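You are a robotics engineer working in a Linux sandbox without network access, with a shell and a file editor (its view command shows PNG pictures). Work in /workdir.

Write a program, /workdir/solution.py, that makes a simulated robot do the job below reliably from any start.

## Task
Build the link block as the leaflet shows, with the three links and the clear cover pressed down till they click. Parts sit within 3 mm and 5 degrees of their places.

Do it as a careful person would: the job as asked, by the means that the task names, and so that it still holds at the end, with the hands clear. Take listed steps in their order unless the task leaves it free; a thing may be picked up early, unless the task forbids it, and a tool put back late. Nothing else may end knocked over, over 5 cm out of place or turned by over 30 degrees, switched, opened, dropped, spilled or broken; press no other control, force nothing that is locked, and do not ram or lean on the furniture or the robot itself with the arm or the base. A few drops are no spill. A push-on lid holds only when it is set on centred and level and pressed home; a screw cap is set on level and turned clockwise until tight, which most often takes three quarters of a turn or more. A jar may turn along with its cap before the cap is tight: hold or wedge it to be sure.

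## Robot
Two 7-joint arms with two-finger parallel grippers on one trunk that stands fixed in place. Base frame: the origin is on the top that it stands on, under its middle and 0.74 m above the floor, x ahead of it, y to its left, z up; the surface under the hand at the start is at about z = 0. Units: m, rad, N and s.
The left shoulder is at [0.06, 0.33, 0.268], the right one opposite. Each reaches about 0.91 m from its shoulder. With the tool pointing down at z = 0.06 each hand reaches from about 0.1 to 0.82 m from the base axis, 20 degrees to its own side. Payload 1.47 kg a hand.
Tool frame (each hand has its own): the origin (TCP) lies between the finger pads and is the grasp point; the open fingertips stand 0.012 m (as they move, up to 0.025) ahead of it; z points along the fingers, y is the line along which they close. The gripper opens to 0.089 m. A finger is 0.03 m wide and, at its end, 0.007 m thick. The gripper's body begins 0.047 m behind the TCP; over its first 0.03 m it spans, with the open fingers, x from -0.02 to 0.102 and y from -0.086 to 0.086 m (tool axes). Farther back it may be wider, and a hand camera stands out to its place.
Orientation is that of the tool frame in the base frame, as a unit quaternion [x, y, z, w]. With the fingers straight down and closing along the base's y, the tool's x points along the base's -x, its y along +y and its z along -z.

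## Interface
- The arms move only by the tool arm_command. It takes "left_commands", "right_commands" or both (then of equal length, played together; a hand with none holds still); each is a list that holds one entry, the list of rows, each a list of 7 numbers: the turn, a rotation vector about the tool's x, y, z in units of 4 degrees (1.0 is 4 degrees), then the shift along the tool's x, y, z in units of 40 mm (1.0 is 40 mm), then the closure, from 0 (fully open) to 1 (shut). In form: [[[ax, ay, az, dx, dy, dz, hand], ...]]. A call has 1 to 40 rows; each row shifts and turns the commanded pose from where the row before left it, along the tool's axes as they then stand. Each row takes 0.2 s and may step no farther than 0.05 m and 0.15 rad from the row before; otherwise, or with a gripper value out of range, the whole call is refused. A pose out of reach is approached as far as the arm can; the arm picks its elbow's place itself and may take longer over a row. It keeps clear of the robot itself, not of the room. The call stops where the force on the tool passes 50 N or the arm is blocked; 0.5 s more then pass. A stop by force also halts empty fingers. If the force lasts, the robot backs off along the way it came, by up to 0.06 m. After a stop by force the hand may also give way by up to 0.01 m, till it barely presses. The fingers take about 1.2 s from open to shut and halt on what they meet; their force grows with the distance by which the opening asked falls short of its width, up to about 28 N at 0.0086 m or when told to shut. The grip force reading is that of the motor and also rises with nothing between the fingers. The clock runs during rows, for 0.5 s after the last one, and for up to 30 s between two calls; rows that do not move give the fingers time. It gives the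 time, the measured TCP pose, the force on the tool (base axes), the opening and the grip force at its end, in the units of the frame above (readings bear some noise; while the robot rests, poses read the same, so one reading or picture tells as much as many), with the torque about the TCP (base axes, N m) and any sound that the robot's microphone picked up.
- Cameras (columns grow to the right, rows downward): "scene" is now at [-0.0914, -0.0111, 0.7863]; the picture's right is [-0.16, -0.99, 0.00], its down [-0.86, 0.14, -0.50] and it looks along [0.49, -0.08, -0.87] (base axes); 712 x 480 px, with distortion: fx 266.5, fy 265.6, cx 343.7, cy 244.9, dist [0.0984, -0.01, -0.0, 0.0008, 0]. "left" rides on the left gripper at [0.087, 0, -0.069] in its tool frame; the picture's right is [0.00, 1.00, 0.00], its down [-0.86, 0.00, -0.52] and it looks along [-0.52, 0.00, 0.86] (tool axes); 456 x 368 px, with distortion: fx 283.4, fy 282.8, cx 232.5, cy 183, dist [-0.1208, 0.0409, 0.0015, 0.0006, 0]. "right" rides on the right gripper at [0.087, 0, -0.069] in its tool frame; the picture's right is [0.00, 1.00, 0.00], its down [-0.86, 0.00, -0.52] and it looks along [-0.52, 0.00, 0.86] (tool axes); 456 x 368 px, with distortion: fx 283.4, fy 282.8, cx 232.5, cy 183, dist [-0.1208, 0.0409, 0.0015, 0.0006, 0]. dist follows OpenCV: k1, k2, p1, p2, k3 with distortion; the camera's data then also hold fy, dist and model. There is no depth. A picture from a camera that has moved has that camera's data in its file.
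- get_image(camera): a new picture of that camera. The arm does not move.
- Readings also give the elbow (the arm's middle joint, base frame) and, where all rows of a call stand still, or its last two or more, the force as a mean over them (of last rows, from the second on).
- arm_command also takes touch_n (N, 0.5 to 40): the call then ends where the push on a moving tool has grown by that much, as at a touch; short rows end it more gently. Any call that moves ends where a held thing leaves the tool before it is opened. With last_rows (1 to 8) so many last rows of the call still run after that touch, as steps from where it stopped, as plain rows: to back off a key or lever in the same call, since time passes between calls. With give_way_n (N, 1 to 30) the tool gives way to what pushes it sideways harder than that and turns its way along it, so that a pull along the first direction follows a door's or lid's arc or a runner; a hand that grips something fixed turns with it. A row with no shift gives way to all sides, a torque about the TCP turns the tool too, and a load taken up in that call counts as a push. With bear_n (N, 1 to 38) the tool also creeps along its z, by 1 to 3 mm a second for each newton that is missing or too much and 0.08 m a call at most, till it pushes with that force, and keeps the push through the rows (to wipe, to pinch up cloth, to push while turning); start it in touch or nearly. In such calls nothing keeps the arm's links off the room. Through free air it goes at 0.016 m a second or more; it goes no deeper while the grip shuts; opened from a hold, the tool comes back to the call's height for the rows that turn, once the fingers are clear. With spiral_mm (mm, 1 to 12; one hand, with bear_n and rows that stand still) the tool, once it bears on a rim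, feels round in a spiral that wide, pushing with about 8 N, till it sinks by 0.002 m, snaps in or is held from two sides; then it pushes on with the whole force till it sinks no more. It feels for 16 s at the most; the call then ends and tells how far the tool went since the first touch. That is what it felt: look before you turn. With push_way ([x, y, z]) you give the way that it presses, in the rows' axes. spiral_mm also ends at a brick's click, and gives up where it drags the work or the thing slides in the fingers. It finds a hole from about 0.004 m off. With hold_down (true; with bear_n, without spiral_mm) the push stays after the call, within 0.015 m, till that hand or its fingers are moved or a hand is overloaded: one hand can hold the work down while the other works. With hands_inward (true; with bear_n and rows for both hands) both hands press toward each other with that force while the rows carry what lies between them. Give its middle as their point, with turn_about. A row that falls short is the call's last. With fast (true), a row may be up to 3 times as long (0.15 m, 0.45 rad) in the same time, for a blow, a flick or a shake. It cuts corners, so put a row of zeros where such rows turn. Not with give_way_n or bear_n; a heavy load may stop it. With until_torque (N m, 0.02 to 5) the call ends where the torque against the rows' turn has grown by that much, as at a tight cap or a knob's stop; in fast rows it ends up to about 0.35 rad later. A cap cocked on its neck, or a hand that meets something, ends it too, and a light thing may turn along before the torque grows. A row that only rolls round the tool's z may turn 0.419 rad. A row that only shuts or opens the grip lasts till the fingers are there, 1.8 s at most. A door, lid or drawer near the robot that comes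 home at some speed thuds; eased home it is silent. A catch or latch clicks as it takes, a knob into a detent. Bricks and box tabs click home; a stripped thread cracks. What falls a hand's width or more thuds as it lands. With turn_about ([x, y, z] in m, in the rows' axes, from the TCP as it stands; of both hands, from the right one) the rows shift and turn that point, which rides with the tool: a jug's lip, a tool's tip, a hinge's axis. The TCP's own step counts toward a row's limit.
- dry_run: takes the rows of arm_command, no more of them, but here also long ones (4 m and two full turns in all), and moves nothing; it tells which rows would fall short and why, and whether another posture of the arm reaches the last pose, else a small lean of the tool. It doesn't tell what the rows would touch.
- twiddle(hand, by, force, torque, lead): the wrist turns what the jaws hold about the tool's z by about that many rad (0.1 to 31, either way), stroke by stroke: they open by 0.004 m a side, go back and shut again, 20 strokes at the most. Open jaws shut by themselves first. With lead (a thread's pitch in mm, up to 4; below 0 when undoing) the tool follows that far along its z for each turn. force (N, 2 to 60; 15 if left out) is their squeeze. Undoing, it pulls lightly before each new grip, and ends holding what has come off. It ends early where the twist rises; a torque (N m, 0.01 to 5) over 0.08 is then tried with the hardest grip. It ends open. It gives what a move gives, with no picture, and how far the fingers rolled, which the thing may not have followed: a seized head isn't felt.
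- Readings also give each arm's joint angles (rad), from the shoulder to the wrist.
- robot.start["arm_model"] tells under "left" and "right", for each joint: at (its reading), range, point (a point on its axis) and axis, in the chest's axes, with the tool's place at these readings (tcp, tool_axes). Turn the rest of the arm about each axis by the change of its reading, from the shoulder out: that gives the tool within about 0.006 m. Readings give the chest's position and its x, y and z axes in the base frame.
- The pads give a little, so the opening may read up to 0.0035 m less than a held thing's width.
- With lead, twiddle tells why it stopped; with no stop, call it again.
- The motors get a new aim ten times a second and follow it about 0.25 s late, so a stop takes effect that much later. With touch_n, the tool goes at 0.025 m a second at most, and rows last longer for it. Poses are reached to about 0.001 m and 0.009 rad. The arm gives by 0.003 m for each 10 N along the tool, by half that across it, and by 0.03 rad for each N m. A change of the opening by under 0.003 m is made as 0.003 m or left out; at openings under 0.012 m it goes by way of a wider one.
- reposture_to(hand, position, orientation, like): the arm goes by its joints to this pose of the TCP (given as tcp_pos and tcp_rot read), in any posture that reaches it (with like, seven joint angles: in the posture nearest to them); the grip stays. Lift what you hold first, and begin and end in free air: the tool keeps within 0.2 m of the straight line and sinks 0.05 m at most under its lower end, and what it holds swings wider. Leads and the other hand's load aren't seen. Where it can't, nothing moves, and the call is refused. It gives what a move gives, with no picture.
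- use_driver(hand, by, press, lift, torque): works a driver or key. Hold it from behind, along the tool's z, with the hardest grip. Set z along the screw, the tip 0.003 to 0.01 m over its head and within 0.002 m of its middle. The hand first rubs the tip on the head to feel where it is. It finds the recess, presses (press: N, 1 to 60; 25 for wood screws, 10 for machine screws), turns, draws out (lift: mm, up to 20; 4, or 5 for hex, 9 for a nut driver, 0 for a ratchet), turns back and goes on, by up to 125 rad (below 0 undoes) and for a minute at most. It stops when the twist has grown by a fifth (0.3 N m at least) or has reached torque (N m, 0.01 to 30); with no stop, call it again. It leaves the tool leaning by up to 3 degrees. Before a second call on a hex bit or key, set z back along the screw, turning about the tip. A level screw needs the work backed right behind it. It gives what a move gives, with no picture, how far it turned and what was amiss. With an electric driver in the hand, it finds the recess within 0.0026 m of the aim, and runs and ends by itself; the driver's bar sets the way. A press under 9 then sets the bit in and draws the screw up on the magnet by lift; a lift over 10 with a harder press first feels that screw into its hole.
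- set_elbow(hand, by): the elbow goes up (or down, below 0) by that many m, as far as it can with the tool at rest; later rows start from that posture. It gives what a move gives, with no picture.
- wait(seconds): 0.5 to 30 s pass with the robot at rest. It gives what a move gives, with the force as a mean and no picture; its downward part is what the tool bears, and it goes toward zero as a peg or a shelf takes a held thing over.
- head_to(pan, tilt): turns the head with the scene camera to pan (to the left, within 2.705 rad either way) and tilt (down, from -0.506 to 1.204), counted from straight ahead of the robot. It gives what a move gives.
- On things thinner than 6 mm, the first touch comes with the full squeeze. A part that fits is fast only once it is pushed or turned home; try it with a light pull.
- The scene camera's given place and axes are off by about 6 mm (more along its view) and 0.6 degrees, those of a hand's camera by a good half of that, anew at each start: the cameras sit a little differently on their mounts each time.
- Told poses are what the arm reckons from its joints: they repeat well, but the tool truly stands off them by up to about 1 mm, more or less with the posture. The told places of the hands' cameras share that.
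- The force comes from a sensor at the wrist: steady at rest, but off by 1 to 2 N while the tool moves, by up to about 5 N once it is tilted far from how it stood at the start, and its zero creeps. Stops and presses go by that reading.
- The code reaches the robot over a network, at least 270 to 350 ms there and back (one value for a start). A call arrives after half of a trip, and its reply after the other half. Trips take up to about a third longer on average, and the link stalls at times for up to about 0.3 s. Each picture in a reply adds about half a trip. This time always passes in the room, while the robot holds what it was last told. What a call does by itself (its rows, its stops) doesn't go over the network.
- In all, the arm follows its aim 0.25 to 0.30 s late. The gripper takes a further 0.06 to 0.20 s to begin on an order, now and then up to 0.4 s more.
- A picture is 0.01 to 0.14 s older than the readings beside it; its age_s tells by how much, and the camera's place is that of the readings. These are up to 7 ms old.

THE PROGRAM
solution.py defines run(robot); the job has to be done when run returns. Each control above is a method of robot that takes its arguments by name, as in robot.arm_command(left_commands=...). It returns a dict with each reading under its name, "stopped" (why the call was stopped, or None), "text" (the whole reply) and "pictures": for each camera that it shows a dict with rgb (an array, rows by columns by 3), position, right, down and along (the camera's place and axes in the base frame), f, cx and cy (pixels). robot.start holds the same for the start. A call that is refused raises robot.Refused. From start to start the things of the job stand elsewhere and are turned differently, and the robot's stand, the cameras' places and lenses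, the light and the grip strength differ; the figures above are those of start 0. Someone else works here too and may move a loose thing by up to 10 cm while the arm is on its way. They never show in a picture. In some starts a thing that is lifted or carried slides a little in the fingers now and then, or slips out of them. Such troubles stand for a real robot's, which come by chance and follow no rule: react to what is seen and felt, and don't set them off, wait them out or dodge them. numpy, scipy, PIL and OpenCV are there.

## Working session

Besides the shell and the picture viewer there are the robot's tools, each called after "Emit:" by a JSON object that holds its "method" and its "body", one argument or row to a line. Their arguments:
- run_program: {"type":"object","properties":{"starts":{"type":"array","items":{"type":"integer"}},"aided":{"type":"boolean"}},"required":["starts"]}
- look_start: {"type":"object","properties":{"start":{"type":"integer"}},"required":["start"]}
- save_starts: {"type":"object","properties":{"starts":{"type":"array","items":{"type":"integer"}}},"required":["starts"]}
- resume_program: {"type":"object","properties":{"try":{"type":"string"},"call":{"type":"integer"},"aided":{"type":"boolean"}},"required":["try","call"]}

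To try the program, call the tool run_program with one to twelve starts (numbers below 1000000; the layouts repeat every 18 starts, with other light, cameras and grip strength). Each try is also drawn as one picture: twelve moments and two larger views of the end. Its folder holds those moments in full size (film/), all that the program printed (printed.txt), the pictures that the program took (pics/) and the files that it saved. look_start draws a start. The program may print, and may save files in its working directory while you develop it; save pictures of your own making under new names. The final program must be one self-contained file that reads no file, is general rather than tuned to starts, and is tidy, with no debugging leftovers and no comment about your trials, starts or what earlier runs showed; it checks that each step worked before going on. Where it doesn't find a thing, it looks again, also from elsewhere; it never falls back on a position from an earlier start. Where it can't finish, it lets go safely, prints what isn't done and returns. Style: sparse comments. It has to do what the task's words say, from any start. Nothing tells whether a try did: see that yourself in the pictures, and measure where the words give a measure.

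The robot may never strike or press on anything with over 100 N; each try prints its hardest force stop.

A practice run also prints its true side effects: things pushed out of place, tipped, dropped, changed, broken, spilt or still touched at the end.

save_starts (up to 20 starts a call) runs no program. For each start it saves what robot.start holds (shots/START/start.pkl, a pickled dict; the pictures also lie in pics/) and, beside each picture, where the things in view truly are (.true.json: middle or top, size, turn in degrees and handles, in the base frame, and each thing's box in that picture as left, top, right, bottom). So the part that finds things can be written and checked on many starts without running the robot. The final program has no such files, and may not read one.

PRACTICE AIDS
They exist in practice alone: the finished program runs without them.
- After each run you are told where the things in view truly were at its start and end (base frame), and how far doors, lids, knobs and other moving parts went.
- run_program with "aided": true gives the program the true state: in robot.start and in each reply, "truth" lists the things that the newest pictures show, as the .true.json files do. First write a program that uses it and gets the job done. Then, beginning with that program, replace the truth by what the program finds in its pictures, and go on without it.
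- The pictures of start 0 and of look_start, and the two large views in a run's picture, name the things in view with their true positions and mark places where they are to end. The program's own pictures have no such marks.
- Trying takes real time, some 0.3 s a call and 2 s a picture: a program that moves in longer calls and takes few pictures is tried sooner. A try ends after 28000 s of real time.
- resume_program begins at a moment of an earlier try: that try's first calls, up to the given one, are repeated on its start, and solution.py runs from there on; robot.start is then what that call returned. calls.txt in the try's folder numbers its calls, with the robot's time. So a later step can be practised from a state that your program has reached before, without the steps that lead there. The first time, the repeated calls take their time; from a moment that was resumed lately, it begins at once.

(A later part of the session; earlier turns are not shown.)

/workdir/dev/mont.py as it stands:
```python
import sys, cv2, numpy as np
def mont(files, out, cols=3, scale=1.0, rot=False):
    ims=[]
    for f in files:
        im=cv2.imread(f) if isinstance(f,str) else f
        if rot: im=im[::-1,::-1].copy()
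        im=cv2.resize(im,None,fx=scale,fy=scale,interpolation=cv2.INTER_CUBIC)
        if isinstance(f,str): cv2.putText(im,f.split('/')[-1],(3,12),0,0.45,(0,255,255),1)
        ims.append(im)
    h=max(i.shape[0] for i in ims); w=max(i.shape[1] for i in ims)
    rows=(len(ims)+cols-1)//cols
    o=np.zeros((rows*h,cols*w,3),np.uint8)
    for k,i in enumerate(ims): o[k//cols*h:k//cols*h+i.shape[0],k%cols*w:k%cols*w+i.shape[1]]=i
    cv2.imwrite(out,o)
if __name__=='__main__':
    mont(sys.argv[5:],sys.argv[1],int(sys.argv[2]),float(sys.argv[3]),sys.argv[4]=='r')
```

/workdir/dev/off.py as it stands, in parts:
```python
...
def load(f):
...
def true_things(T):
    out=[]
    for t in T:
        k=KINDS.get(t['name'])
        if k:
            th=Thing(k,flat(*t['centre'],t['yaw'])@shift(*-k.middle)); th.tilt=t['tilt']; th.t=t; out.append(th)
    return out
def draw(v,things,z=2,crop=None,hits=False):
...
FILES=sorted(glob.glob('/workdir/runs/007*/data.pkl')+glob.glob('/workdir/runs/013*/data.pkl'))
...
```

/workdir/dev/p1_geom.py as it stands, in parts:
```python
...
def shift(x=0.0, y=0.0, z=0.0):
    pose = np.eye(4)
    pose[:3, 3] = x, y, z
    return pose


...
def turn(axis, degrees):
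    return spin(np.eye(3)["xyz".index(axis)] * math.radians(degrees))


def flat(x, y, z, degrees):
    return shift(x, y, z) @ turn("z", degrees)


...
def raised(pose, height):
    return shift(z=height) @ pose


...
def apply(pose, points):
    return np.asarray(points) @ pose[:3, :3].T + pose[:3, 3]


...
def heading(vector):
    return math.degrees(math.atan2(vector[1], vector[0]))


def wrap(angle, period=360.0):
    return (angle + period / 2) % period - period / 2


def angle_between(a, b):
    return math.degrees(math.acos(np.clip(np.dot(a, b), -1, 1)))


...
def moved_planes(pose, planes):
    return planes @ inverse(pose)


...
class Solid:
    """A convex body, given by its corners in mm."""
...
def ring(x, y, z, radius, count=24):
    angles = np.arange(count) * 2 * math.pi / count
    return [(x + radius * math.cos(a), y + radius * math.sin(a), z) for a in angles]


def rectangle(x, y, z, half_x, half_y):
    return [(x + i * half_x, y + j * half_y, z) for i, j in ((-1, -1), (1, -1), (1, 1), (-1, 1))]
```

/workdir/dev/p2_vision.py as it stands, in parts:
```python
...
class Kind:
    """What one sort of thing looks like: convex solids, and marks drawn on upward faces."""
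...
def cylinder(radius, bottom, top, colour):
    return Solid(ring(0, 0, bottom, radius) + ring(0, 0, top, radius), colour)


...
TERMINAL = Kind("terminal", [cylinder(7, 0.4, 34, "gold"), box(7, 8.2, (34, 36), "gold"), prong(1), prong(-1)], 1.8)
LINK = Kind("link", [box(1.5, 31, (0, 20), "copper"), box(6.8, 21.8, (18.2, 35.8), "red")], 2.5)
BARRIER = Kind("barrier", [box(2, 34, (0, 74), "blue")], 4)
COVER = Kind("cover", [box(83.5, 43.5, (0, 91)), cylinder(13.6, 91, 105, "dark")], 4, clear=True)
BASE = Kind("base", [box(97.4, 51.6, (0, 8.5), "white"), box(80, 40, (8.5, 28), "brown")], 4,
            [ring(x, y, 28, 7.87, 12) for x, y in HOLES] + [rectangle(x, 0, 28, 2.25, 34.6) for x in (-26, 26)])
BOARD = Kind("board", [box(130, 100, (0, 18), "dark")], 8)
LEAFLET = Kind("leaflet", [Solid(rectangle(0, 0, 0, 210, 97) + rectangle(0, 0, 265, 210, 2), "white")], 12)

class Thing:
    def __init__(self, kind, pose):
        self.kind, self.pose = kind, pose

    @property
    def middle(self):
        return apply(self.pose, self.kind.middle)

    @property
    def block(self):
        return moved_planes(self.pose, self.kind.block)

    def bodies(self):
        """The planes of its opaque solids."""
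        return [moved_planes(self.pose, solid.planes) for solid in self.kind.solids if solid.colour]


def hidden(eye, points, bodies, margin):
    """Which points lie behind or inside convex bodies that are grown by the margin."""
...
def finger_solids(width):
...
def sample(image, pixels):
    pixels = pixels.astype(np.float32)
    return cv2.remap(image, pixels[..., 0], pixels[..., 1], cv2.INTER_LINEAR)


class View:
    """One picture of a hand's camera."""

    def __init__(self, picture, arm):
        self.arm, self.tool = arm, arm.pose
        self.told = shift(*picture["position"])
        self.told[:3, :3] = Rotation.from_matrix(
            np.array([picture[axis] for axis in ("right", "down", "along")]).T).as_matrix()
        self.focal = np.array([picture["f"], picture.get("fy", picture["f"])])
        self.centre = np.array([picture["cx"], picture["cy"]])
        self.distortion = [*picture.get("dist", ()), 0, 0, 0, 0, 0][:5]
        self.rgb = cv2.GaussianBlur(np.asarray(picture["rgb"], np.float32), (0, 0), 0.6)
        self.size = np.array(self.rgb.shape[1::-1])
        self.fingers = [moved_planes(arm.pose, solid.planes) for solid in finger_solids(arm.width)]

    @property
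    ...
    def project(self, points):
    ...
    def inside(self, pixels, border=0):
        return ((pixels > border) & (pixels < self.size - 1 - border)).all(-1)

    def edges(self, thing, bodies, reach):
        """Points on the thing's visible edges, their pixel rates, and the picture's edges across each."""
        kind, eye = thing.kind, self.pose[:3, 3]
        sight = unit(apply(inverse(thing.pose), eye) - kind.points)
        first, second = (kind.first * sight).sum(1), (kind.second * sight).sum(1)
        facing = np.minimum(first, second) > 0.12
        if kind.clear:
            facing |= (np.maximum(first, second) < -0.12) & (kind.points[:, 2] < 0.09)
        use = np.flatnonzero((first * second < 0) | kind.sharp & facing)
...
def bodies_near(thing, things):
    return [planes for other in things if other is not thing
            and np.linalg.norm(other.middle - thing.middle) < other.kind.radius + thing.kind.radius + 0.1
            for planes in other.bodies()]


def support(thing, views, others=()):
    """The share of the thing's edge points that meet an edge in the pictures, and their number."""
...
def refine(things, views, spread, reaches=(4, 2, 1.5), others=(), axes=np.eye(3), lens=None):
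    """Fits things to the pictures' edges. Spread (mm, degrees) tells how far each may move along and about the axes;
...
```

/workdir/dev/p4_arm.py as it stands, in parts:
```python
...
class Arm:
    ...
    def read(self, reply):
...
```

View /workdir/tmp/v.png

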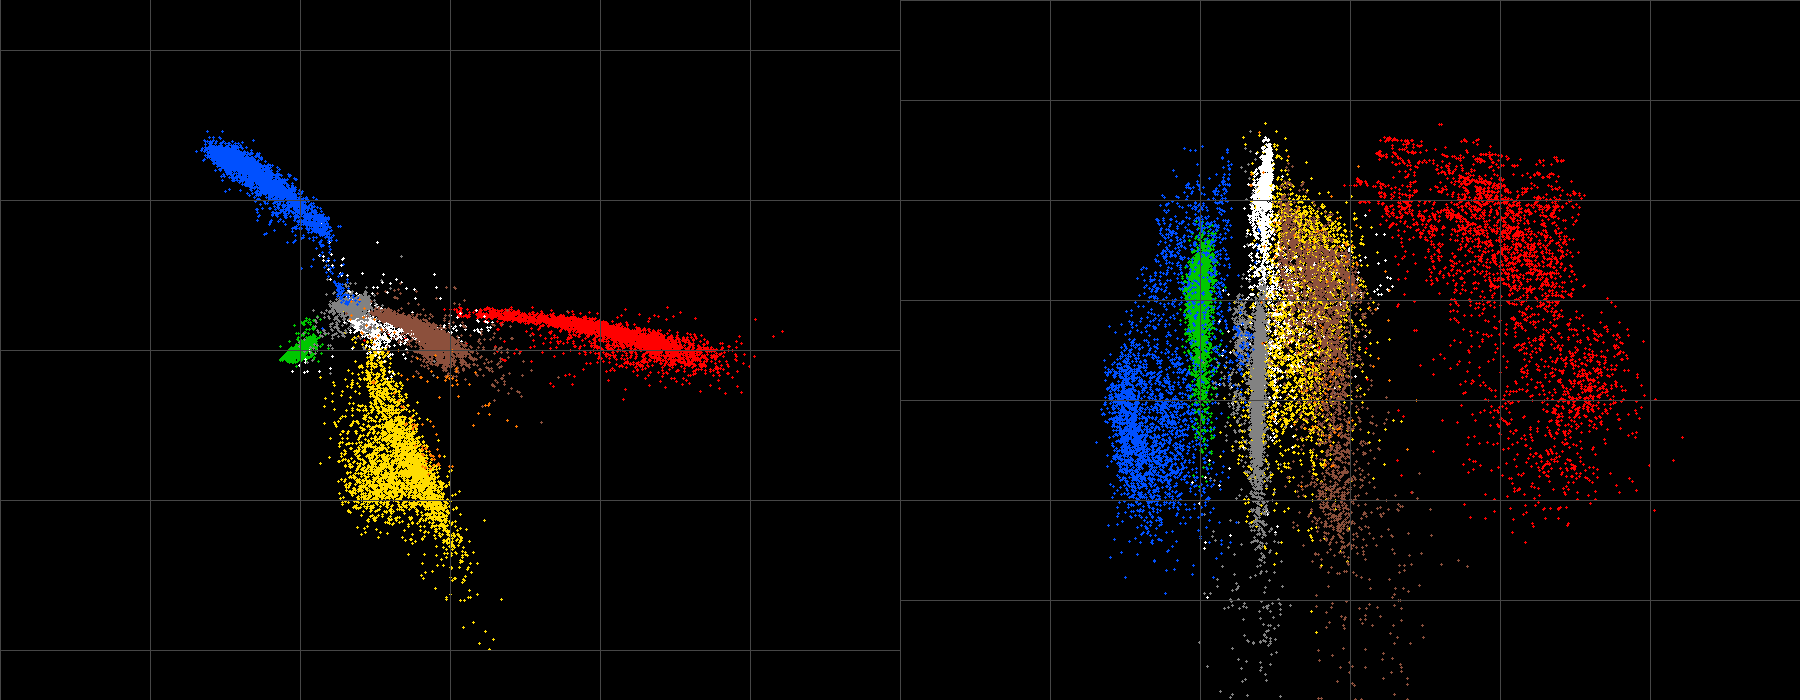

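```bash
cd /workdir; python - <<'E'
s=open('dev/p2_vision.py').read()
s=s.replace('''class View:''','''def ramp(value, zero, one):
    return np.clip((value - zero) / (one - zero), 0, 1)


def colour_maps(rgb):
    """How much each pixel looks like each colour, with the green mat as the reference."""
    level = np.log(rgb + 8)
    red, blue, light = level[..., 0] - level[..., 1], level[..., 2] - level[..., 1], level.max(2)
    mat = (red < -0.1) & (blue < -0.04) & (blue > -0.35) & (light > 4)
    if mat.mean() < 0.03:
        red, blue, light = red + 0.16, blue + 0.19, light - 4.85
    else:
        red, blue, light = (channel - np.median(channel[mat]) for channel in (red, blue, light))
    warmth = red + 0.45 * blue
    white = ramp(np.hypot(red - 0.21, blue - 0.08), 0.2, 0.12) * ramp(light, 0, 0.25)
    glare = white * ramp(light, 0.3, 0.5)
    return {
        "gold": np.maximum(ramp(blue, -0.03, -0.18) * ramp(red, 0.08, 0.16) * ramp(warmth, 0.48, 0.36), 0.5 * glare),
        "red": ramp(red, 0.5, 0.66) * ramp(blue, -0.18, -0.08),
        "copper": np.maximum(ramp(warmth, 0.22, 0.38) * ramp(blue, 0.02, -0.08), 0.8 * glare),
        "blue": ramp(blue, 0.24, 0.36),
        "brown": ramp(red, 0.22, 0.29) * ramp(red, 0.72, 0.6) * ramp(blue, -0.15, -0.05),
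        "dark": ramp(np.hypot(red - 0.17, blue - 0.15), 0.13, 0.08) * ramp(light, 0.15, -0.05),
        "white": white}


class View:''')
s=s.replace('''        self.size = np''','''        self.colours = colour_maps(self.rgb)
        self.size = np''')
s=s.replace('''        self.fingers = [moved_planes(arm.pose, solid.planes) for solid in finger_solids(arm.width)]
''','''        self.hand = finger_solids(arm.width)
        self.fingers = [moved_planes(arm.pose, solid.planes) for solid in self.hand]
''')
s=s.replace('''    def edges(self, thing''','''    def sight(self, things):
        """A mask of the pixels that neither the fingers nor the things cover."""
        mask = np.ones(self.size[::-1], np.float32)
        shapes = [(self.tool, solid) for solid in self.hand]
        shapes += [(thing.pose, solid) for thing in things for solid in thing.kind.solids if solid.colour]
        for pose, solid in shapes:
            ends = np.array([edge[:2] for edge in solid.edges])
            pixels = self.project(apply(pose, np.linspace(ends[:, 0], ends[:, 1], 24).reshape(-1, 3)))
            pixels = pixels[pixels[:, 0] > -999]
            if len(pixels) > 2:
                cv2.fillConvexPoly(mask, cv2.convexHull(pixels.round().astype(np.int32)), 0)
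        return cv2.erode(mask, np.ones((5, 5)))

    def edges(self, thing''')
s=s.replace('''

class Thing:''','''PILLAR = Kind("pillar", [Solid(ring(0, 0, 0, 64, 12) + ring(0, 0, 260, 60, 12), "white")], 50)


class Thing:''')
open('dev/p2_vision.py','w').write(s)
E
cat > dev/p3_find.py <<'E'


# ---------------------------------------------------------------- finding things

TABLE = (0.04, -0.66), (0.66, 0.56)


def cloud(xs, ys, zs):
    spans = [span if isinstance(span, tuple) else sorted({-span, span}) for span in (xs, ys, zs)]
    return list(itertools.product(*spans))


# Where each sort of thing has a colour (weights above 0) and where it has not.
TEMPLATES = {
    TERMINAL: [("gold", 0.5, cloud(3, 3, (6, 16, 27))), ("gold", 0.5, cloud(4, 5, (38, 46))),
               ("gold", -0.5, ring(0, 0, 10, 16, 6) + ring(0, 0, 42, 17, 6))],
    LINK: [("red", 0.85, cloud(3.5, (-18, -6, 6, 18), (22, 32))), ("copper", 0.25, cloud(0, (-27, -9, 9, 27), (4, 14))),
           ("red", -0.6, cloud(13, 10, (27,)) + cloud(0, 28, (30,)) + cloud(0, 10, (11, 43)))],
    BARRIER: [("blue", 1.0, cloud(0, (-30, -10, 10, 30), (20, 45, 70))),
              ("blue", -0.5, cloud(8, 20, (72,)) + cloud(0, 41, (30, 66)) + cloud(0, 20, (82,)))],
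    BASE: [("brown", 0.6, cloud((-73, -38, -13, 13, 38, 73), (-34, 0, 34), (28,))),
           ("white", 0.4, cloud(90, (-25, 0, 25), (8,)) + cloud((-60, -20, 20, 60), 47, (8,))),
           ("brown", -0.5, cloud(88, (-25, 0, 25), (28,)) + cloud((-60, -20, 20, 60), 48, (28,)))],
    BOARD: [("dark", 1.0, cloud(124, (-80, -30, 30, 80), (18,)) + cloud((-110, -55, 0, 55, 110), (-94, 0, 94), (18,))),
            ("dark", -0.8, cloud(138, (-80, -30, 30, 80), (12,)) + cloud((-110, -55, 0, 55, 110), 108, (12,)))],
    LEAFLET: [("white", 1.0, cloud((-200, -100, 0, 100, 200), (-94,), (8,)) + cloud((-200, 0, 200), (-80,), (48,))),
              ("white", -0.8, cloud((-200, -100, 0, 100, 200), (-108,), (0,)) + cloud(222, (-90, -80), (32,)))],
    COVER: [("lengthwise", 0.6, cloud((-72, -48, -24, 0, 24, 48, 72), 43.5, (0, 91))),
            ("crosswise", 0.4, cloud(83.5, (-33, -11, 11, 33), (0, 91))),
            ("upward", 0.4, cloud(83.5, 43.5, (12, 34, 57, 79)))]}

# The ways in which each can rest: its tilt, and how far it may be sunk into a board.
RESTS = {
    TERMINAL: [(turn("x", 0), 0), (turn("x", 0), 14), (turn("y", 90), 0), (turn("x", 180), 0)],
    LINK: [(turn("y", 0), 0), (turn("y", 0), 14), (turn("y", 90), 0), (turn("y", 180), 0)],
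    BARRIER: [(turn("y", 0), 14), (turn("y", 90), 0)],
    COVER: [(turn("x", 90), 0), (turn("x", 0), 0), (turn("x", 169), 0), (turn("y", 90), 0)]}


class Scan:
    """What all views show on level slices through a region."""

    def __init__(self, views, region, cell, border, known):
        self.views, self.cell, self.border = views, cell, math.ceil(border / cell) + 1
        spans = [np.arange(low - self.border * cell, high + self.border * cell, cell) for low, high in zip(*region)]
        self.grid = np.stack(np.meshgrid(*spans, indexing="ij"), -1)
        self.places = self.cut(self.grid)
        self.masks = [view.sight(known) for view in views]
        self.slices = {}

    def cut(self, image, i=0, j=0):
        return image[self.border + i:image.shape[0] - self.border + i, self.border + j:image.shape[1] - self.border + j]

    def slice(self, colour, level):
        """The mean of a colour over the views; with no colour, the edges' direction as a doubled angle."""
        if (colour, level) not in self.slices:
            points = np.dstack([self.grid, np.full(self.grid.shape[:2], level * self.cell)])
            total, count = 0, 0.3 if colour else 1.0
            for view, mask in zip(self.views, self.masks):
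                pixels = view.project(points)
                seen = sample(mask, pixels)
                if colour:
                    total = total + seen * sample(view.colours[colour], pixels)
                else:
                    seen = cv2.erode(seen, np.ones((3, 3)))
                    image = sample(view.rgb, pixels)
                    slope = cv2.Sobel(image, -1, 0, 1) + 1j * cv2.Sobel(image, -1, 1, 0)
                    total = total - seen * (slope ** 2).sum(2) / ((abs(slope) ** 2).sum(2) + 1200)
                count = count + seen
            self.slices[colour, level] = total / count
        return self.slices[colour, level]

    def score(self, template, pose):
        total = np.zeros(self.places.shape[:2], np.float32)
        for colour, weight, points in template:
            factor = weight / len(points)
            if colour in DIRECTIONS:
                x, y, z = pose[:3, DIRECTIONS.index(colour)]
                if abs(z) > 0.5:
                    continue
                colour, factor = None, factor * complex(x, -y) ** 2
            cells = np.round(apply(pose, np.array(points) * MM) / self.cell).astype(int)
            total += (factor * sum(self.cut(self.slice(colour, k), i, j) for i, j, k in cells)).real
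        return total


DIRECTIONS = "lengthwise", "crosswise", "upward"


def ground_levels(places, known):
    """The heights that a thing may rest on, each with the places where it is found."""
    levels = {0: np.ones(places.shape[:2], bool)}
    for thing in known:
        if thing.kind in (BOARD, BASE):
            local = abs((places - thing.pose[:2, 3]) @ thing.pose[:2, :2]) - thing.kind.high[:2]
            top = round(thing.kind.high[2] / MM)
            levels[0] &= local.max(-1) > -0.01
            levels[top] = levels.get(top, False) | (local.max(-1) < 0.008)
    return levels


def guesses(kind, views, region, known, count):
    """Rough poses from the template, the best first."""
    cell = float(np.clip(kind.radius / 14, 0.003, 0.006 if kind is not COVER else 0.0035))
    scan = Scan(views, region, cell, kind.radius + 0.025, [thing for thing in known if thing.kind is not BOARD])
    found = []
    for tilt, sunk in RESTS.get(kind, [(np.eye(4), 0)]):
        rest = tilt @ shift(*-kind.middle)
        rest = raised(rest, -apply(rest, kind.corners)[:, 2].min())
        span = 180 if abs(tilt[2, 2]) > 0.999 and kind is not LEAFLET else 360
        yaws = np.linspace(0, span, math.ceil(math.radians(span) * kind.radius / cell / 1.5), endpoint=False)
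        for level, allowed in ground_levels(scan.places, known if kind in RESTS else []).items():
            if sunk and level != 18 or not allowed.any():
                continue
            poses = [flat(0, 0, (level - sunk) * MM, yaw) @ rest for yaw in yaws]
            scores = np.array([scan.score(TEMPLATES[kind], pose) for pose in poses]) * allowed
            best = scores.max(0)
            peaks = (best == ndimage.maximum_filter(best, int(0.8 * kind.radius / cell))) & (best > 0.05)
            found += [(best[i, j], shift(*scan.places[i, j]) @ poses[scores[:, i, j].argmax()])
                      for i, j in np.argwhere(peaks)]
    found.sort(key=lambda entry: -entry[0])
    return found[:count]
E
cat > /tmp/a.py <<'E'
exec(open('/workdir/dev/off.py').read())
fx=pickle.load(open('/workdir/dev/fixes.pkl','rb'))
for f in FILES[::3]:
    V,arms,T=load(f); th=true_things(T)
    vs=[v for v in V if v.tag=='survey']
    pil=[Thing(PILLAR,shift(*a.foot)) for a in arms.values()]
    print(f)
    for kind in (LEAFLET,BOARD,BASE,TERMINAL,LINK,BARRIER,COVER):
        if kind is TERMINAL:
            for n,a in arms.items(): a.camera_fix=fx[f][n]
        known=pil+[t for t in th if t.kind in ((BASE,BOARD,LEAFLET) if kind in RESTS else (LEAFLET,) if kind is not LEAFLET else ())]
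        t0=time.time(); g=guesses(kind,vs,TABLE,known,{TERMINAL:16,LINK:8}.get(kind,5))
        o=[]
        for s,p in g:
            m=Thing(kind,p).middle; tt=min((t for t in th if t.kind is kind),key=lambda t:np.linalg.norm(t.middle-m))
            o.append('%.2f:%.0f'%(s,1000*np.linalg.norm(tt.middle-m))+('' if abs(angle_between(p[:3,2],UP)-tt.tilt)<20 else '*'))
        print('  ',kind.name,'%.1fs'%(time.time()-t0),' '.join(o))
E
python /tmp/a.py
```

```text
/workdir/runs/007_start18/data.pkl
   leaflet 0.2s 0.82:8 0.58:137 0.31:431 0.26:497 0.19:681
   board 0.1s 0.75:4 0.67:5 0.35:384 0.34:401 0.25:426
   base 0.1s 0.70:2 0.09:181 0.09:725 0.08:788 0.07:731
   terminal 1.4s 0.86:2 0.85:2 0.83:1 0.81:1 0.81:3 0.80:2* 0.79:4 0.76:18* 0.76:14* 0.74:4* 0.73:9 0.72:1* 0.71:4* 0.66:14 0.65:626* 0.64:20*
   link 1.8s 0.78:2 0.72:5 0.62:16* 0.60:21 0.59:16* 0.57:3 0.56:11* 0.54:24
   barrier 0.5s 0.75:3 0.73:1 0.39:22* 0.38:23* 0.16:56*
   cover 4.6s 0.42:13* 0.40:17 0.33:105 0.31:98* 0.30:160
/workdir/runs/013_start20/data.pkl
   leaflet 0.1s 0.87:7 0.55:161 0.45:610 0.44:282 0.30:404
   board 0.1s 0.76:4 0.69:0 0.15:392 0.15:501 0.15:337
   base 0.1s 0.65:5 0.29:678 0.29:669 0.29:681 0.29:667
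   terminal 1.4s 0.88:2 0.85:0 0.80:1 0.79:1* 0.79:0 0.79:2 0.74:3* 0.72:1 0.72:18* 0.72:2* 0.71:5 0.69:14* 0.68:776* 0.67:1* 0.67:776 0.66:18
   link 1.8s 0.75:2 0.59:16* 0.57:3 0.54:3 0.54:14* 0.53:21 0.52:9* 0.51:9*
   barrier 0.5s 0.84:3 0.82:2 0.46:21* 0.45:30* 0.43:22*
   cover 4.7s 0.48:20 0.44:16* 0.31:150 0.29:146* 0.29:107
/workdir/runs/013_start25/data.pkl
   leaflet 0.1s 0.72:9 0.52:159 0.41:663 0.30:575 0.30:580
   board 0.1s 0.72:4 0.70:3 0.29:307 0.25:341 0.12:416
   base 0.1s 0.68:4 0.16:657 0.16:663 0.15:694 0.13:673
   terminal 1.4s 0.85:1 0.82:2 0.82:1 0.81:2 0.81:5 0.78:18* 0.76:0 0.76:1* 0.76:14* 0.74:14* 0.74:2 0.73:1* 0.71:18 0.68:3* 0.66:6 0.66:7
   link 1.9s 0.78:2 0.63:15* 0.63:1 0.56:20 0.55:1 0.55:12* 0.54:14* 0.50:9*
   barrier 0.5s 0.79:2 0.77:3 0.41:28* 0.38:25* 0.36:22*
   cover 4.6s 0.41:7 0.37:13* 0.30:146* 0.29:151 0.27:216
/workdir/runs/013_start29/data.pkl
   leaflet 0.1s 0.79:5 0.48:171 0.45:262 0.42:451 0.39:288
   board 0.1s 0.74:4 0.63:0 0.29:302 0.29:316 0.14:269
   base 0.1s 0.65:5 0.22:537 0.20:642 0.19:633 0.18:631
   terminal 1.3s 0.85:2 0.84:0 0.80:0 0.76:4* 0.76:2* 0.76:2 0.73:2 0.73:14* 0.71:0* 0.71:3 0.70:8 0.69:14* 0.69:20 0.68:690* 0.68:14* 0.66:767*
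   link 1.7s 0.80:1 0.62:14* 0.58:2 0.57:1 0.56:18 0.54:14* 0.50:14 0.49:10*
   barrier 0.5s 0.81:2 0.78:1 0.51:22* 0.42:28* 0.26:66*
   cover 4.5s 0.41:13* 0.39:17 0.32:22* 0.27:14* 0.27:25
```

```bash
cd /workdir; cat >> dev/p3_find.py <<'E'


def colour_match(thing, views, others=()):
    """How well the colours at the thing's place fit its template."""
    bodies, total = bodies_near(thing, others), 0.0
    for colour, weight, points in KNOB_TEMPLATE if thing.kind is COVER else TEMPLATES[thing.kind]:
        points, values = apply(thing.pose, np.array(points) * MM), []
        for view in views:
            pixels = view.project(points)
            seen = view.inside(pixels) & ~hidden(view.pose[:3, 3], points, bodies + view.fingers, MM)
            values += list(sample(view.colours[colour], pixels[None])[0][seen])
        total += weight * sum(values) / (len(values) + 0.1 * len(points))
    return total


KNOB_TEMPLATE = [("black", 0.3, cloud(6, 6, (95, 101))), ("black", -0.3, ring(0, 0, 98, 24, 8))]


def turned(pose, point, rotation):
    return pose @ shift(*point) @ rotation @ shift(*-np.array(point))


def variants(kind, pose):
    """The poses that the template cannot tell from this one."""
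    if kind is TERMINAL:
        return [pose @ turn("z", angle) for angle in range(0, 180, 30 if abs(pose[2, 2]) > 0.7 else 90)]
    if kind is COVER:
        ends = (0, 90, 180, 270) if abs(pose[2, 0]) < 0.7 else (0, 180)
        return [turned(pose, (0, 0, 0.0455), turn("x", angle)) for angle in ends]
    return [pose]


def quality(thing, views, others=()):
    return support(thing, views, others)[0] + colour_match(thing, views, others)


def settle(kind, pose, views, others):
    """The best fit near a rough pose; it leans only where that clearly fits better."""
    fits = []
    for variant in variants(kind, pose):
        thing = Thing(kind, variant)
        refine([thing], views, (6, 6, 6, 4, 4, 6) if kind is COVER else (5, 5, 0, 0, 0, 15), (5, 3, 1.5), others)
        fits.append((quality(thing, views, others), thing))
    score, thing = max(fits, key=lambda fit: fit[0])
    if len(views) > 2 and kind in RESTS:
        leaning = Thing(kind, thing.pose)
        refine([leaning], views, (4, 4, 4, 8, 8, 8), (4, 3, 1.5), others)
        bonus = quality(leaning, views, others) - (0.0 if kind is COVER else 0.08)
        if bonus > score:
            return bonus, leaning
    return score, thing


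def overlap(first, second):
    """Whether two things would take up the same room."""
    def core(thing):
        return apply(thing.pose, thing.kind.middle + 0.5 * (thing.kind.corners - thing.kind.middle))
    return any((core(a) @ b.block[:, :3].T + b.block[:, 3]).max(1).min() < 0 for a, b in ((first, second), (second, first)))


def find(kind, views, region, known, count, least=0.0):
    """Up to count things of a kind in the region, the surest first."""
    fits = [settle(kind, pose, views, known) for _, pose in guesses(kind, views, region, known, 3 + 5 * count)]
    found = []
    for score, thing in sorted(fits, key=lambda fit: -fit[0]):
        thing.score = score  # DEV
        if score > least and not any(overlap(thing, other) for other in found):
            found.append(thing)
    return found[:count]
E
python - <<'E'
s=open('/workdir/dev/p2_vision.py').read()
s=s.replace('''        "white": white}''','''        "black": ramp(light, -0.45, -0.9),
        "white": white}''')
open('/workdir/dev/p2_vision.py','w').write(s)
E
cat > /tmp/a.py <<'E'
exec(open('/workdir/dev/off.py').read())
fx=pickle.load(open('/workdir/dev/fixes.pkl','rb'))
part=int(sys.argv[1]); res={}
for f in FILES[part::2]:
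    V,arms,T=load(f); th=true_things(T)
    vs=[v for v in V if v.tag=='survey']
    pil=[Thing(PILLAR,shift(*a.foot)) for a in arms.values()]
    for n,a in arms.items(): a.camera_fix=fx[f][n]
    known=pil+[t for t in th if t.kind in (BASE,BOARD,LEAFLET)]
    print(f[-16:-9],end=' '); res[f]=[]
    for kind,n in ((TERMINAL,6),(LINK,3),(BARRIER,2),(COVER,1)):
        t0=time.time(); g=find(kind,vs,TABLE,known,n+1); o=[]
        for t in g:
            tt=min((u for u in th if u.kind is kind),key=lambda u:np.linalg.norm(t.middle-u.middle))
            dt=angle_between(t.pose[:3,2],UP)-tt.tilt
            o.append('%.2f:%.0f'%(t.score,1000*np.linalg.norm(tt.middle-t.middle))+('' if abs(dt)<3 else '*%.0f'%dt)+('/%.0f'%wrap(heading(t.pose[:3,0])-tt.t['yaw'],180) if kind is TERMINAL and tt.tilt<5 else ''))
        print('  ',kind.name[0],'%.0fs'%(time.time()-t0),' '.join(o),end='\n' if kind in(TERMINAL,COVER) else '')
        res[f]+=[(t.kind.name,t.pose) for t in g[:n]]
pickle.dump(res,open(f'/workdir/tmp/found{part}.pkl','wb'))
E
export OMP_NUM_THREADS=1; python /tmp/a.py 0 > /tmp/o0 & python /tmp/a.py 1 > /tmp/o1; wait; cat /tmp/o0 /tmp/o1
```

```text
start18    t 10s 1.54:2/2 1.52:2/-0 1.51:1/-2 1.51:2/3 1.46:2/-2 1.05:4 0.93:659*180/-48
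   l 4s 1.45:1 1.44:1 1.30:1 0.44:35*-90   b 1s 1.54:2 1.49:2 0.56:23*88   c 7s 0.61:15*88 0.49:104
start19    t 11s 1.54:2/3 1.53:1/1 1.50:1/2 1.50:1/3 1.50:1/1 1.49:1/1 0.98:653/-32
   l 4s 1.44:2 1.44:2 1.27:2 0.47:36*-90   b 1s 1.60:3 1.57:3 0.52:24*88   c 7s 0.57:3 0.49:142*-5
start22    t 10s 1.55:2/-0 1.52:2/2 1.51:2/-2 1.46:1/1 1.44:2/-0 1.41:2/-1 0.96:693*90/4
   l 3s 1.53:2 1.52:2 1.30:2 0.41:913   b 1s 1.63:1 1.63:0 0.61:24*88   c 7s 0.51:2 0.39:115*86
start25    t 11s 1.52:1/0 1.50:1/0 1.47:0/-0 1.43:1/2 1.43:1/2 1.38:1/-3 0.92:654*90/69
   l 4s 1.45:0 1.32:1 1.30:1 0.45:21*-17   b 1s 1.63:1 1.58:1 0.56:24*88   c 8s 0.52:16*90 0.30:221*86
start28    t 11s 1.51:1/0 1.51:1/0 1.50:1/-3 1.47:1/3 1.47:1/1 1.45:1/-6 0.99:755*172/48
   l 4s 1.50:1 1.38:1 1.31:1 0.44:33*-90   b 1s 1.65:1 1.64:0 0.57:22*88   c 8s 0.56:1 0.30:633*-84
start33    t 10s 1.60:1/-2 1.56:1/2 1.55:1/2 1.54:1/1 1.50:1/1 1.45:1/1 1.00:686*90/88
   l 4s 1.48:1 1.47:1 1.29:1 0.46:37*90   b 1s 1.65:1 1.63:1 0.54:23*88   c 8s 0.50:187*84 0.48:10*-85
start21    t 9s 1.51:2/-2 1.50:1/-1 1.49:2/-1 1.45:1/4 1.44:1/2 1.43:1/1 1.02:711*90/20
   l 4s 1.39:1 1.32:1 1.30:1 0.57:28*26   b 1s 1.66:1 1.65:0 0.63:32*89   c 8s 0.55:0 0.35:244*-79
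start20    t 9s 1.49:1/-2 1.49:1/-2 1.44:1/4 1.42:1/-0 1.41:1/-3 1.38:1/0 0.99:776*180/-62
   l 3s 1.49:1 1.31:1 1.29:1 0.42:799*-90   b 1s 1.69:0 1.67:1 0.48:22*88   c 8s 0.53:16*90 0.51:143*84
start24    t 9s 1.51:1/1 1.49:2/-1 1.48:1/2 1.44:1/-1 1.39:1/-2 1.39:1/1 1.01:772*180/6
   l 3s 1.45:1 1.31:1 1.24:1 0.42:899*-79   b 1s 1.57:1 1.55:1 0.72:23*88   c 7s 0.56:4 0.38:144*-88
start27    t 10s 1.58:3/-1 1.58:2/1 1.54:3/0 1.52:2/3 1.51:2/-2 1.50:2/-1 0.94:725*90/-26
   l 3s 1.34:2 1.32:2 1.17:2 0.23:47*88   b 1s 1.62:1 1.42:1 0.61:24*88   c 8s 0.64:2 0.36:586
start29    t 10s 1.58:0/-1 1.55:1/1 1.53:0/1 1.51:1/5 1.49:1/-3 1.49:1/5 1.00:736*180/77
   l 3s 1.56:0 1.33:0 1.32:0 0.31:840*178   b 1s 1.62:1 1.56:1 0.58:24*88   c 8s 0.53:6*-4 0.33:134*81
start34    t 11s 1.54:1/1 1.51:1/1 1.50:1/-0 1.48:1/-3 1.48:0/-2 1.47:1/-3 0.99:652*93/21
   l 4s 1.41:1 1.40:1 1.32:1 0.60:28*84   b 1s 1.62:1 1.53:1 0.52:26*88   c 7s 0.58:1 0.35:174
```

```bash
cd /workdir; cat >> dev/off.py <<'E'
def true_cover(t):
    t=t.t; tilt=t['tilt']
    if 80<tilt<100: P=flat(0,0,0,t['yaw'])@turn('x',tilt)
    elif tilt>100: P=flat(0,0,0,t['yaw'])@turn('x',tilt)
    else: P=flat(0,0,0,t['yaw'])
    return Thing(COVER,shift(*t['centre'])@P@shift(*-COVER.middle))
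def fixed(f):
    V,arms,T=load(f); fx=pickle.load(open('/workdir/dev/fixes.pkl','rb'))
    for n,a in arms.items(): a.camera_fix=fx[f][n]
    return V,arms,true_things(T)
E
cat > /tmp/a.py <<'E'
exec(open('/workdir/dev/off.py').read())
ims=[]
for f in [FILES[i] for i in (0,3,6,10)]:
    V,arms,th=fixed(f); c=true_cover([t for t in th if t.kind is COVER][0])
    vs=[v for v in V if v.tag=='cover' or v.tag=='survey' and v.arm.name=='right']
    p=c.pose; refine([c],vs,(2,2,1,1,1,1),(2,1.5)); print(f[-16:-9],np.round(gap(p,c.pose),4).tolist(),support(c,vs),[round(support(c,[v])[0],2) for v in vs], colour_match(c,vs))
    ims+=[draw(v,[c],2,(c.middle,105)) for v in vs[1:3]+vs[-2:]]
mont(ims,'/workdir/tmp/v.png',4)
E
python /tmp/a.py
```

```text
start18 [0.0022, 0.5656] (np.float64(0.49756180953700546), 1726) [np.float64(0.68), np.float64(0.31), np.float64(0.0), np.float64(0.5), np.float64(0.58), np.float64(0.58), np.float64(0.43), np.float64(0.34)] 0.03768622
start20 [0.001, 0.4175] (np.float64(0.5099048129547398), 2398) [np.float64(0.51), np.float64(0.5), np.float64(0.55), np.float64(0.52), np.float64(0.48), np.float64(0.42), np.float64(0.56), np.float64(0.55)] 0.0020940378
start25 [0.0012, 0.4417] (np.float64(0.42267626959552823), 2172) [np.float64(0.42), np.float64(0.39), np.float64(0.45), np.float64(0.35), np.float64(0.4), np.float64(0.34), np.float64(0.47), np.float64(0.57)] 0.04202424
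start33 [0.001, 1.3618] (np.float64(0.3320758497265636), 1616) [np.float64(0.38), np.float64(0.39), np.float64(0.29), np.float64(0.0), np.float64(0.44), np.float64(0.28), np.float64(0.29), np.float64(0.36)] 0.031164229
```

View /workdir/tmp/v.png

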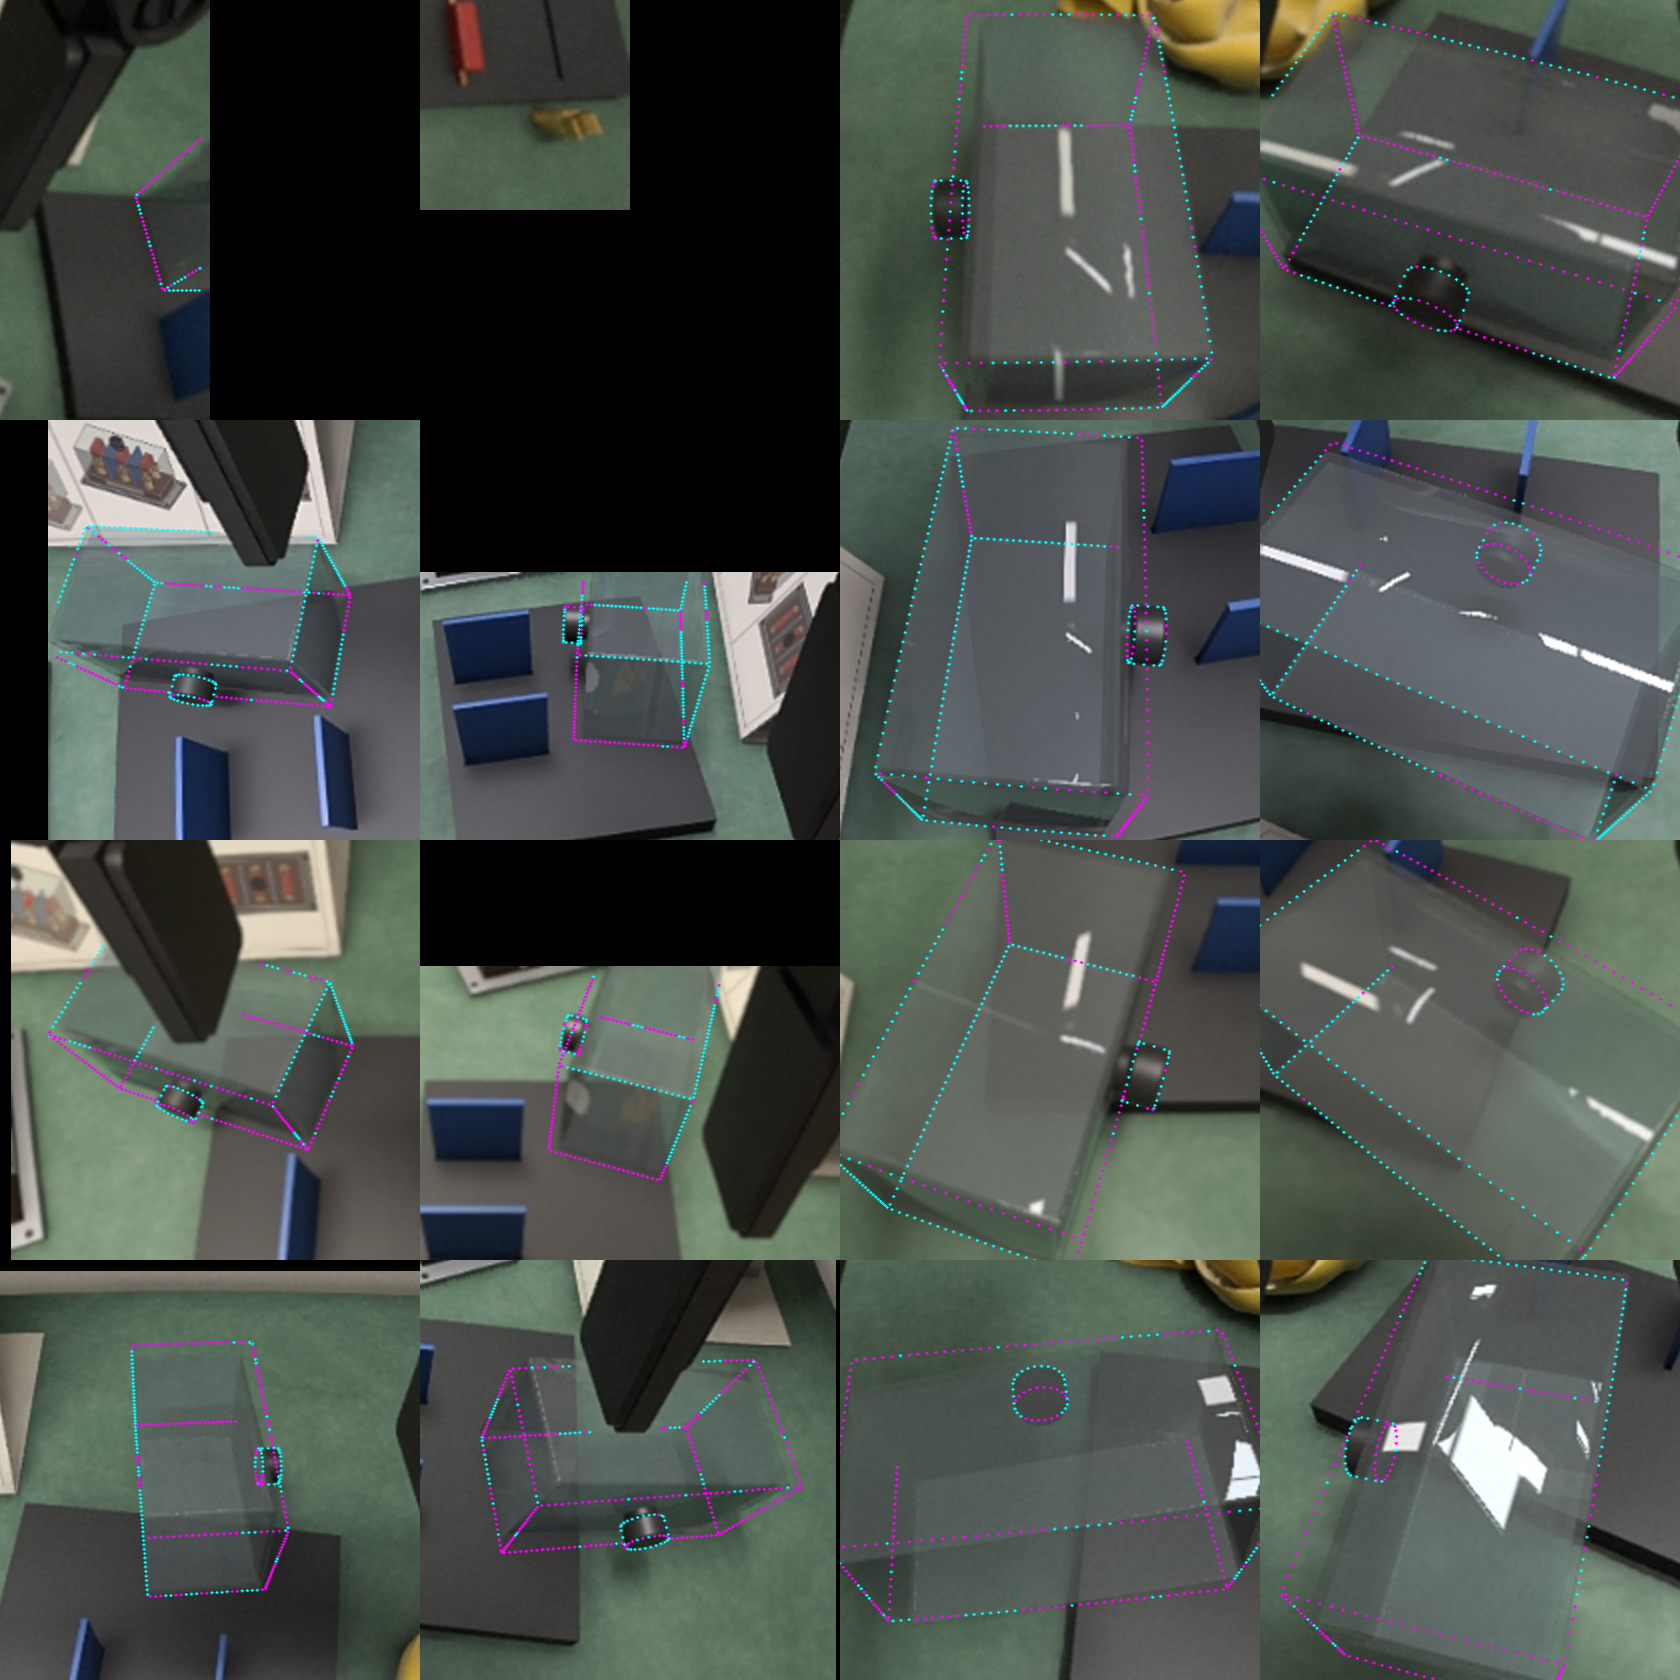

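```bash
cd /workdir; cat > /tmp/a.py <<'E'
exec(open('/workdir/dev/off.py').read())
D=[]
for f in [FILES[i] for i in (0,2,3,4,5,6,7,8,9,11)]:
    V,arms,th=fixed(f); c=true_cover([t for t in th if t.kind is COVER][0])
    D.append((c.pose,[v for v in V if v.tag=='cover' or v.tag=='survey' and v.arm.name=='right']))
def mk(a=83.5,b=43.5,h=84,r=13.6,k0=91,k1=105,a1=None,b1=None):
    return Kind("cover",[Solid(rectangle(0,0,0,a,b)+rectangle(0,0,h,a1 or a,b1 or b)),cylinder(r,k0,k1,'dark')],4,clear=True)
K=mk(); P=[]
for p,vs in D:
    c=Thing(K,p); refine([c],vs,(2,2,.5,.3,.3,1),(3,2,1.5)); P.append(c.pose)
def ev(K): return np.mean([support(Thing(K,p),vs)[0] for p,(_,vs) in zip(P,D)])
for key,vals in dict(h=(80,81,82,83,84,85,86),a=(81.5,82.5,83,83.5,84),b=(41.5,42.5,43,43.5,44),a1=(81.5,82.5,83,83.5,84),b1=(41.5,42.5,43,43.5,44),r=(12.5,13,13.6,14),k0=(88,90,91,92,93,94),k1=(103,104,105,106)).items():
    print(key,[(v,round(float(ev(mk(**{key:v}))),3)) for v in vals])
V,arms,th=fixed(FILES[3]); v=[v for v in V if v.tag=='cover'][1]; c=Thing(K,P[2])
V,arms,th=fixed(FILES[11]); v2=[v for v in V if v.tag=='cover'][0]; c2=Thing(K,P[9])
k=apply(c.pose,[0,0,.095]);k2=apply(c2.pose,[0,0,.095])
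mont([draw(v,[],6,(k,40)),draw(v,[c],6,(k,40)),draw(v2,[],6,(k2,40))],'/workdir/tmp/v.png',3)
E
python /tmp/a.py
```

```text
h [(80, 0.488), (81, 0.491), (82, 0.496), (83, 0.533), (84, 0.577), (85, 0.54), (86, 0.473)]
a [(81.5, 0.55), (82.5, 0.587), (83, 0.595), (83.5, 0.577), (84, 0.534)]
b [(41.5, 0.543), (42.5, 0.584), (43, 0.586), (43.5, 0.577), (44, 0.557)]
a1 [(81.5, 0.57), (82.5, 0.587), (83, 0.587), (83.5, 0.577), (84, 0.557)]
b1 [(41.5, 0.548), (42.5, 0.572), (43, 0.577), (43.5, 0.577), (44, 0.571)]
r [(12.5, 0.573), (13, 0.577), (13.6, 0.577), (14, 0.572)]
k0 [(88, 0.57), (90, 0.572), (91, 0.577), (92, 0.579), (93, 0.573), (94, 0.568)]
k1 [(103, 0.58), (104, 0.585), (105, 0.577), (106, 0.565)]
```

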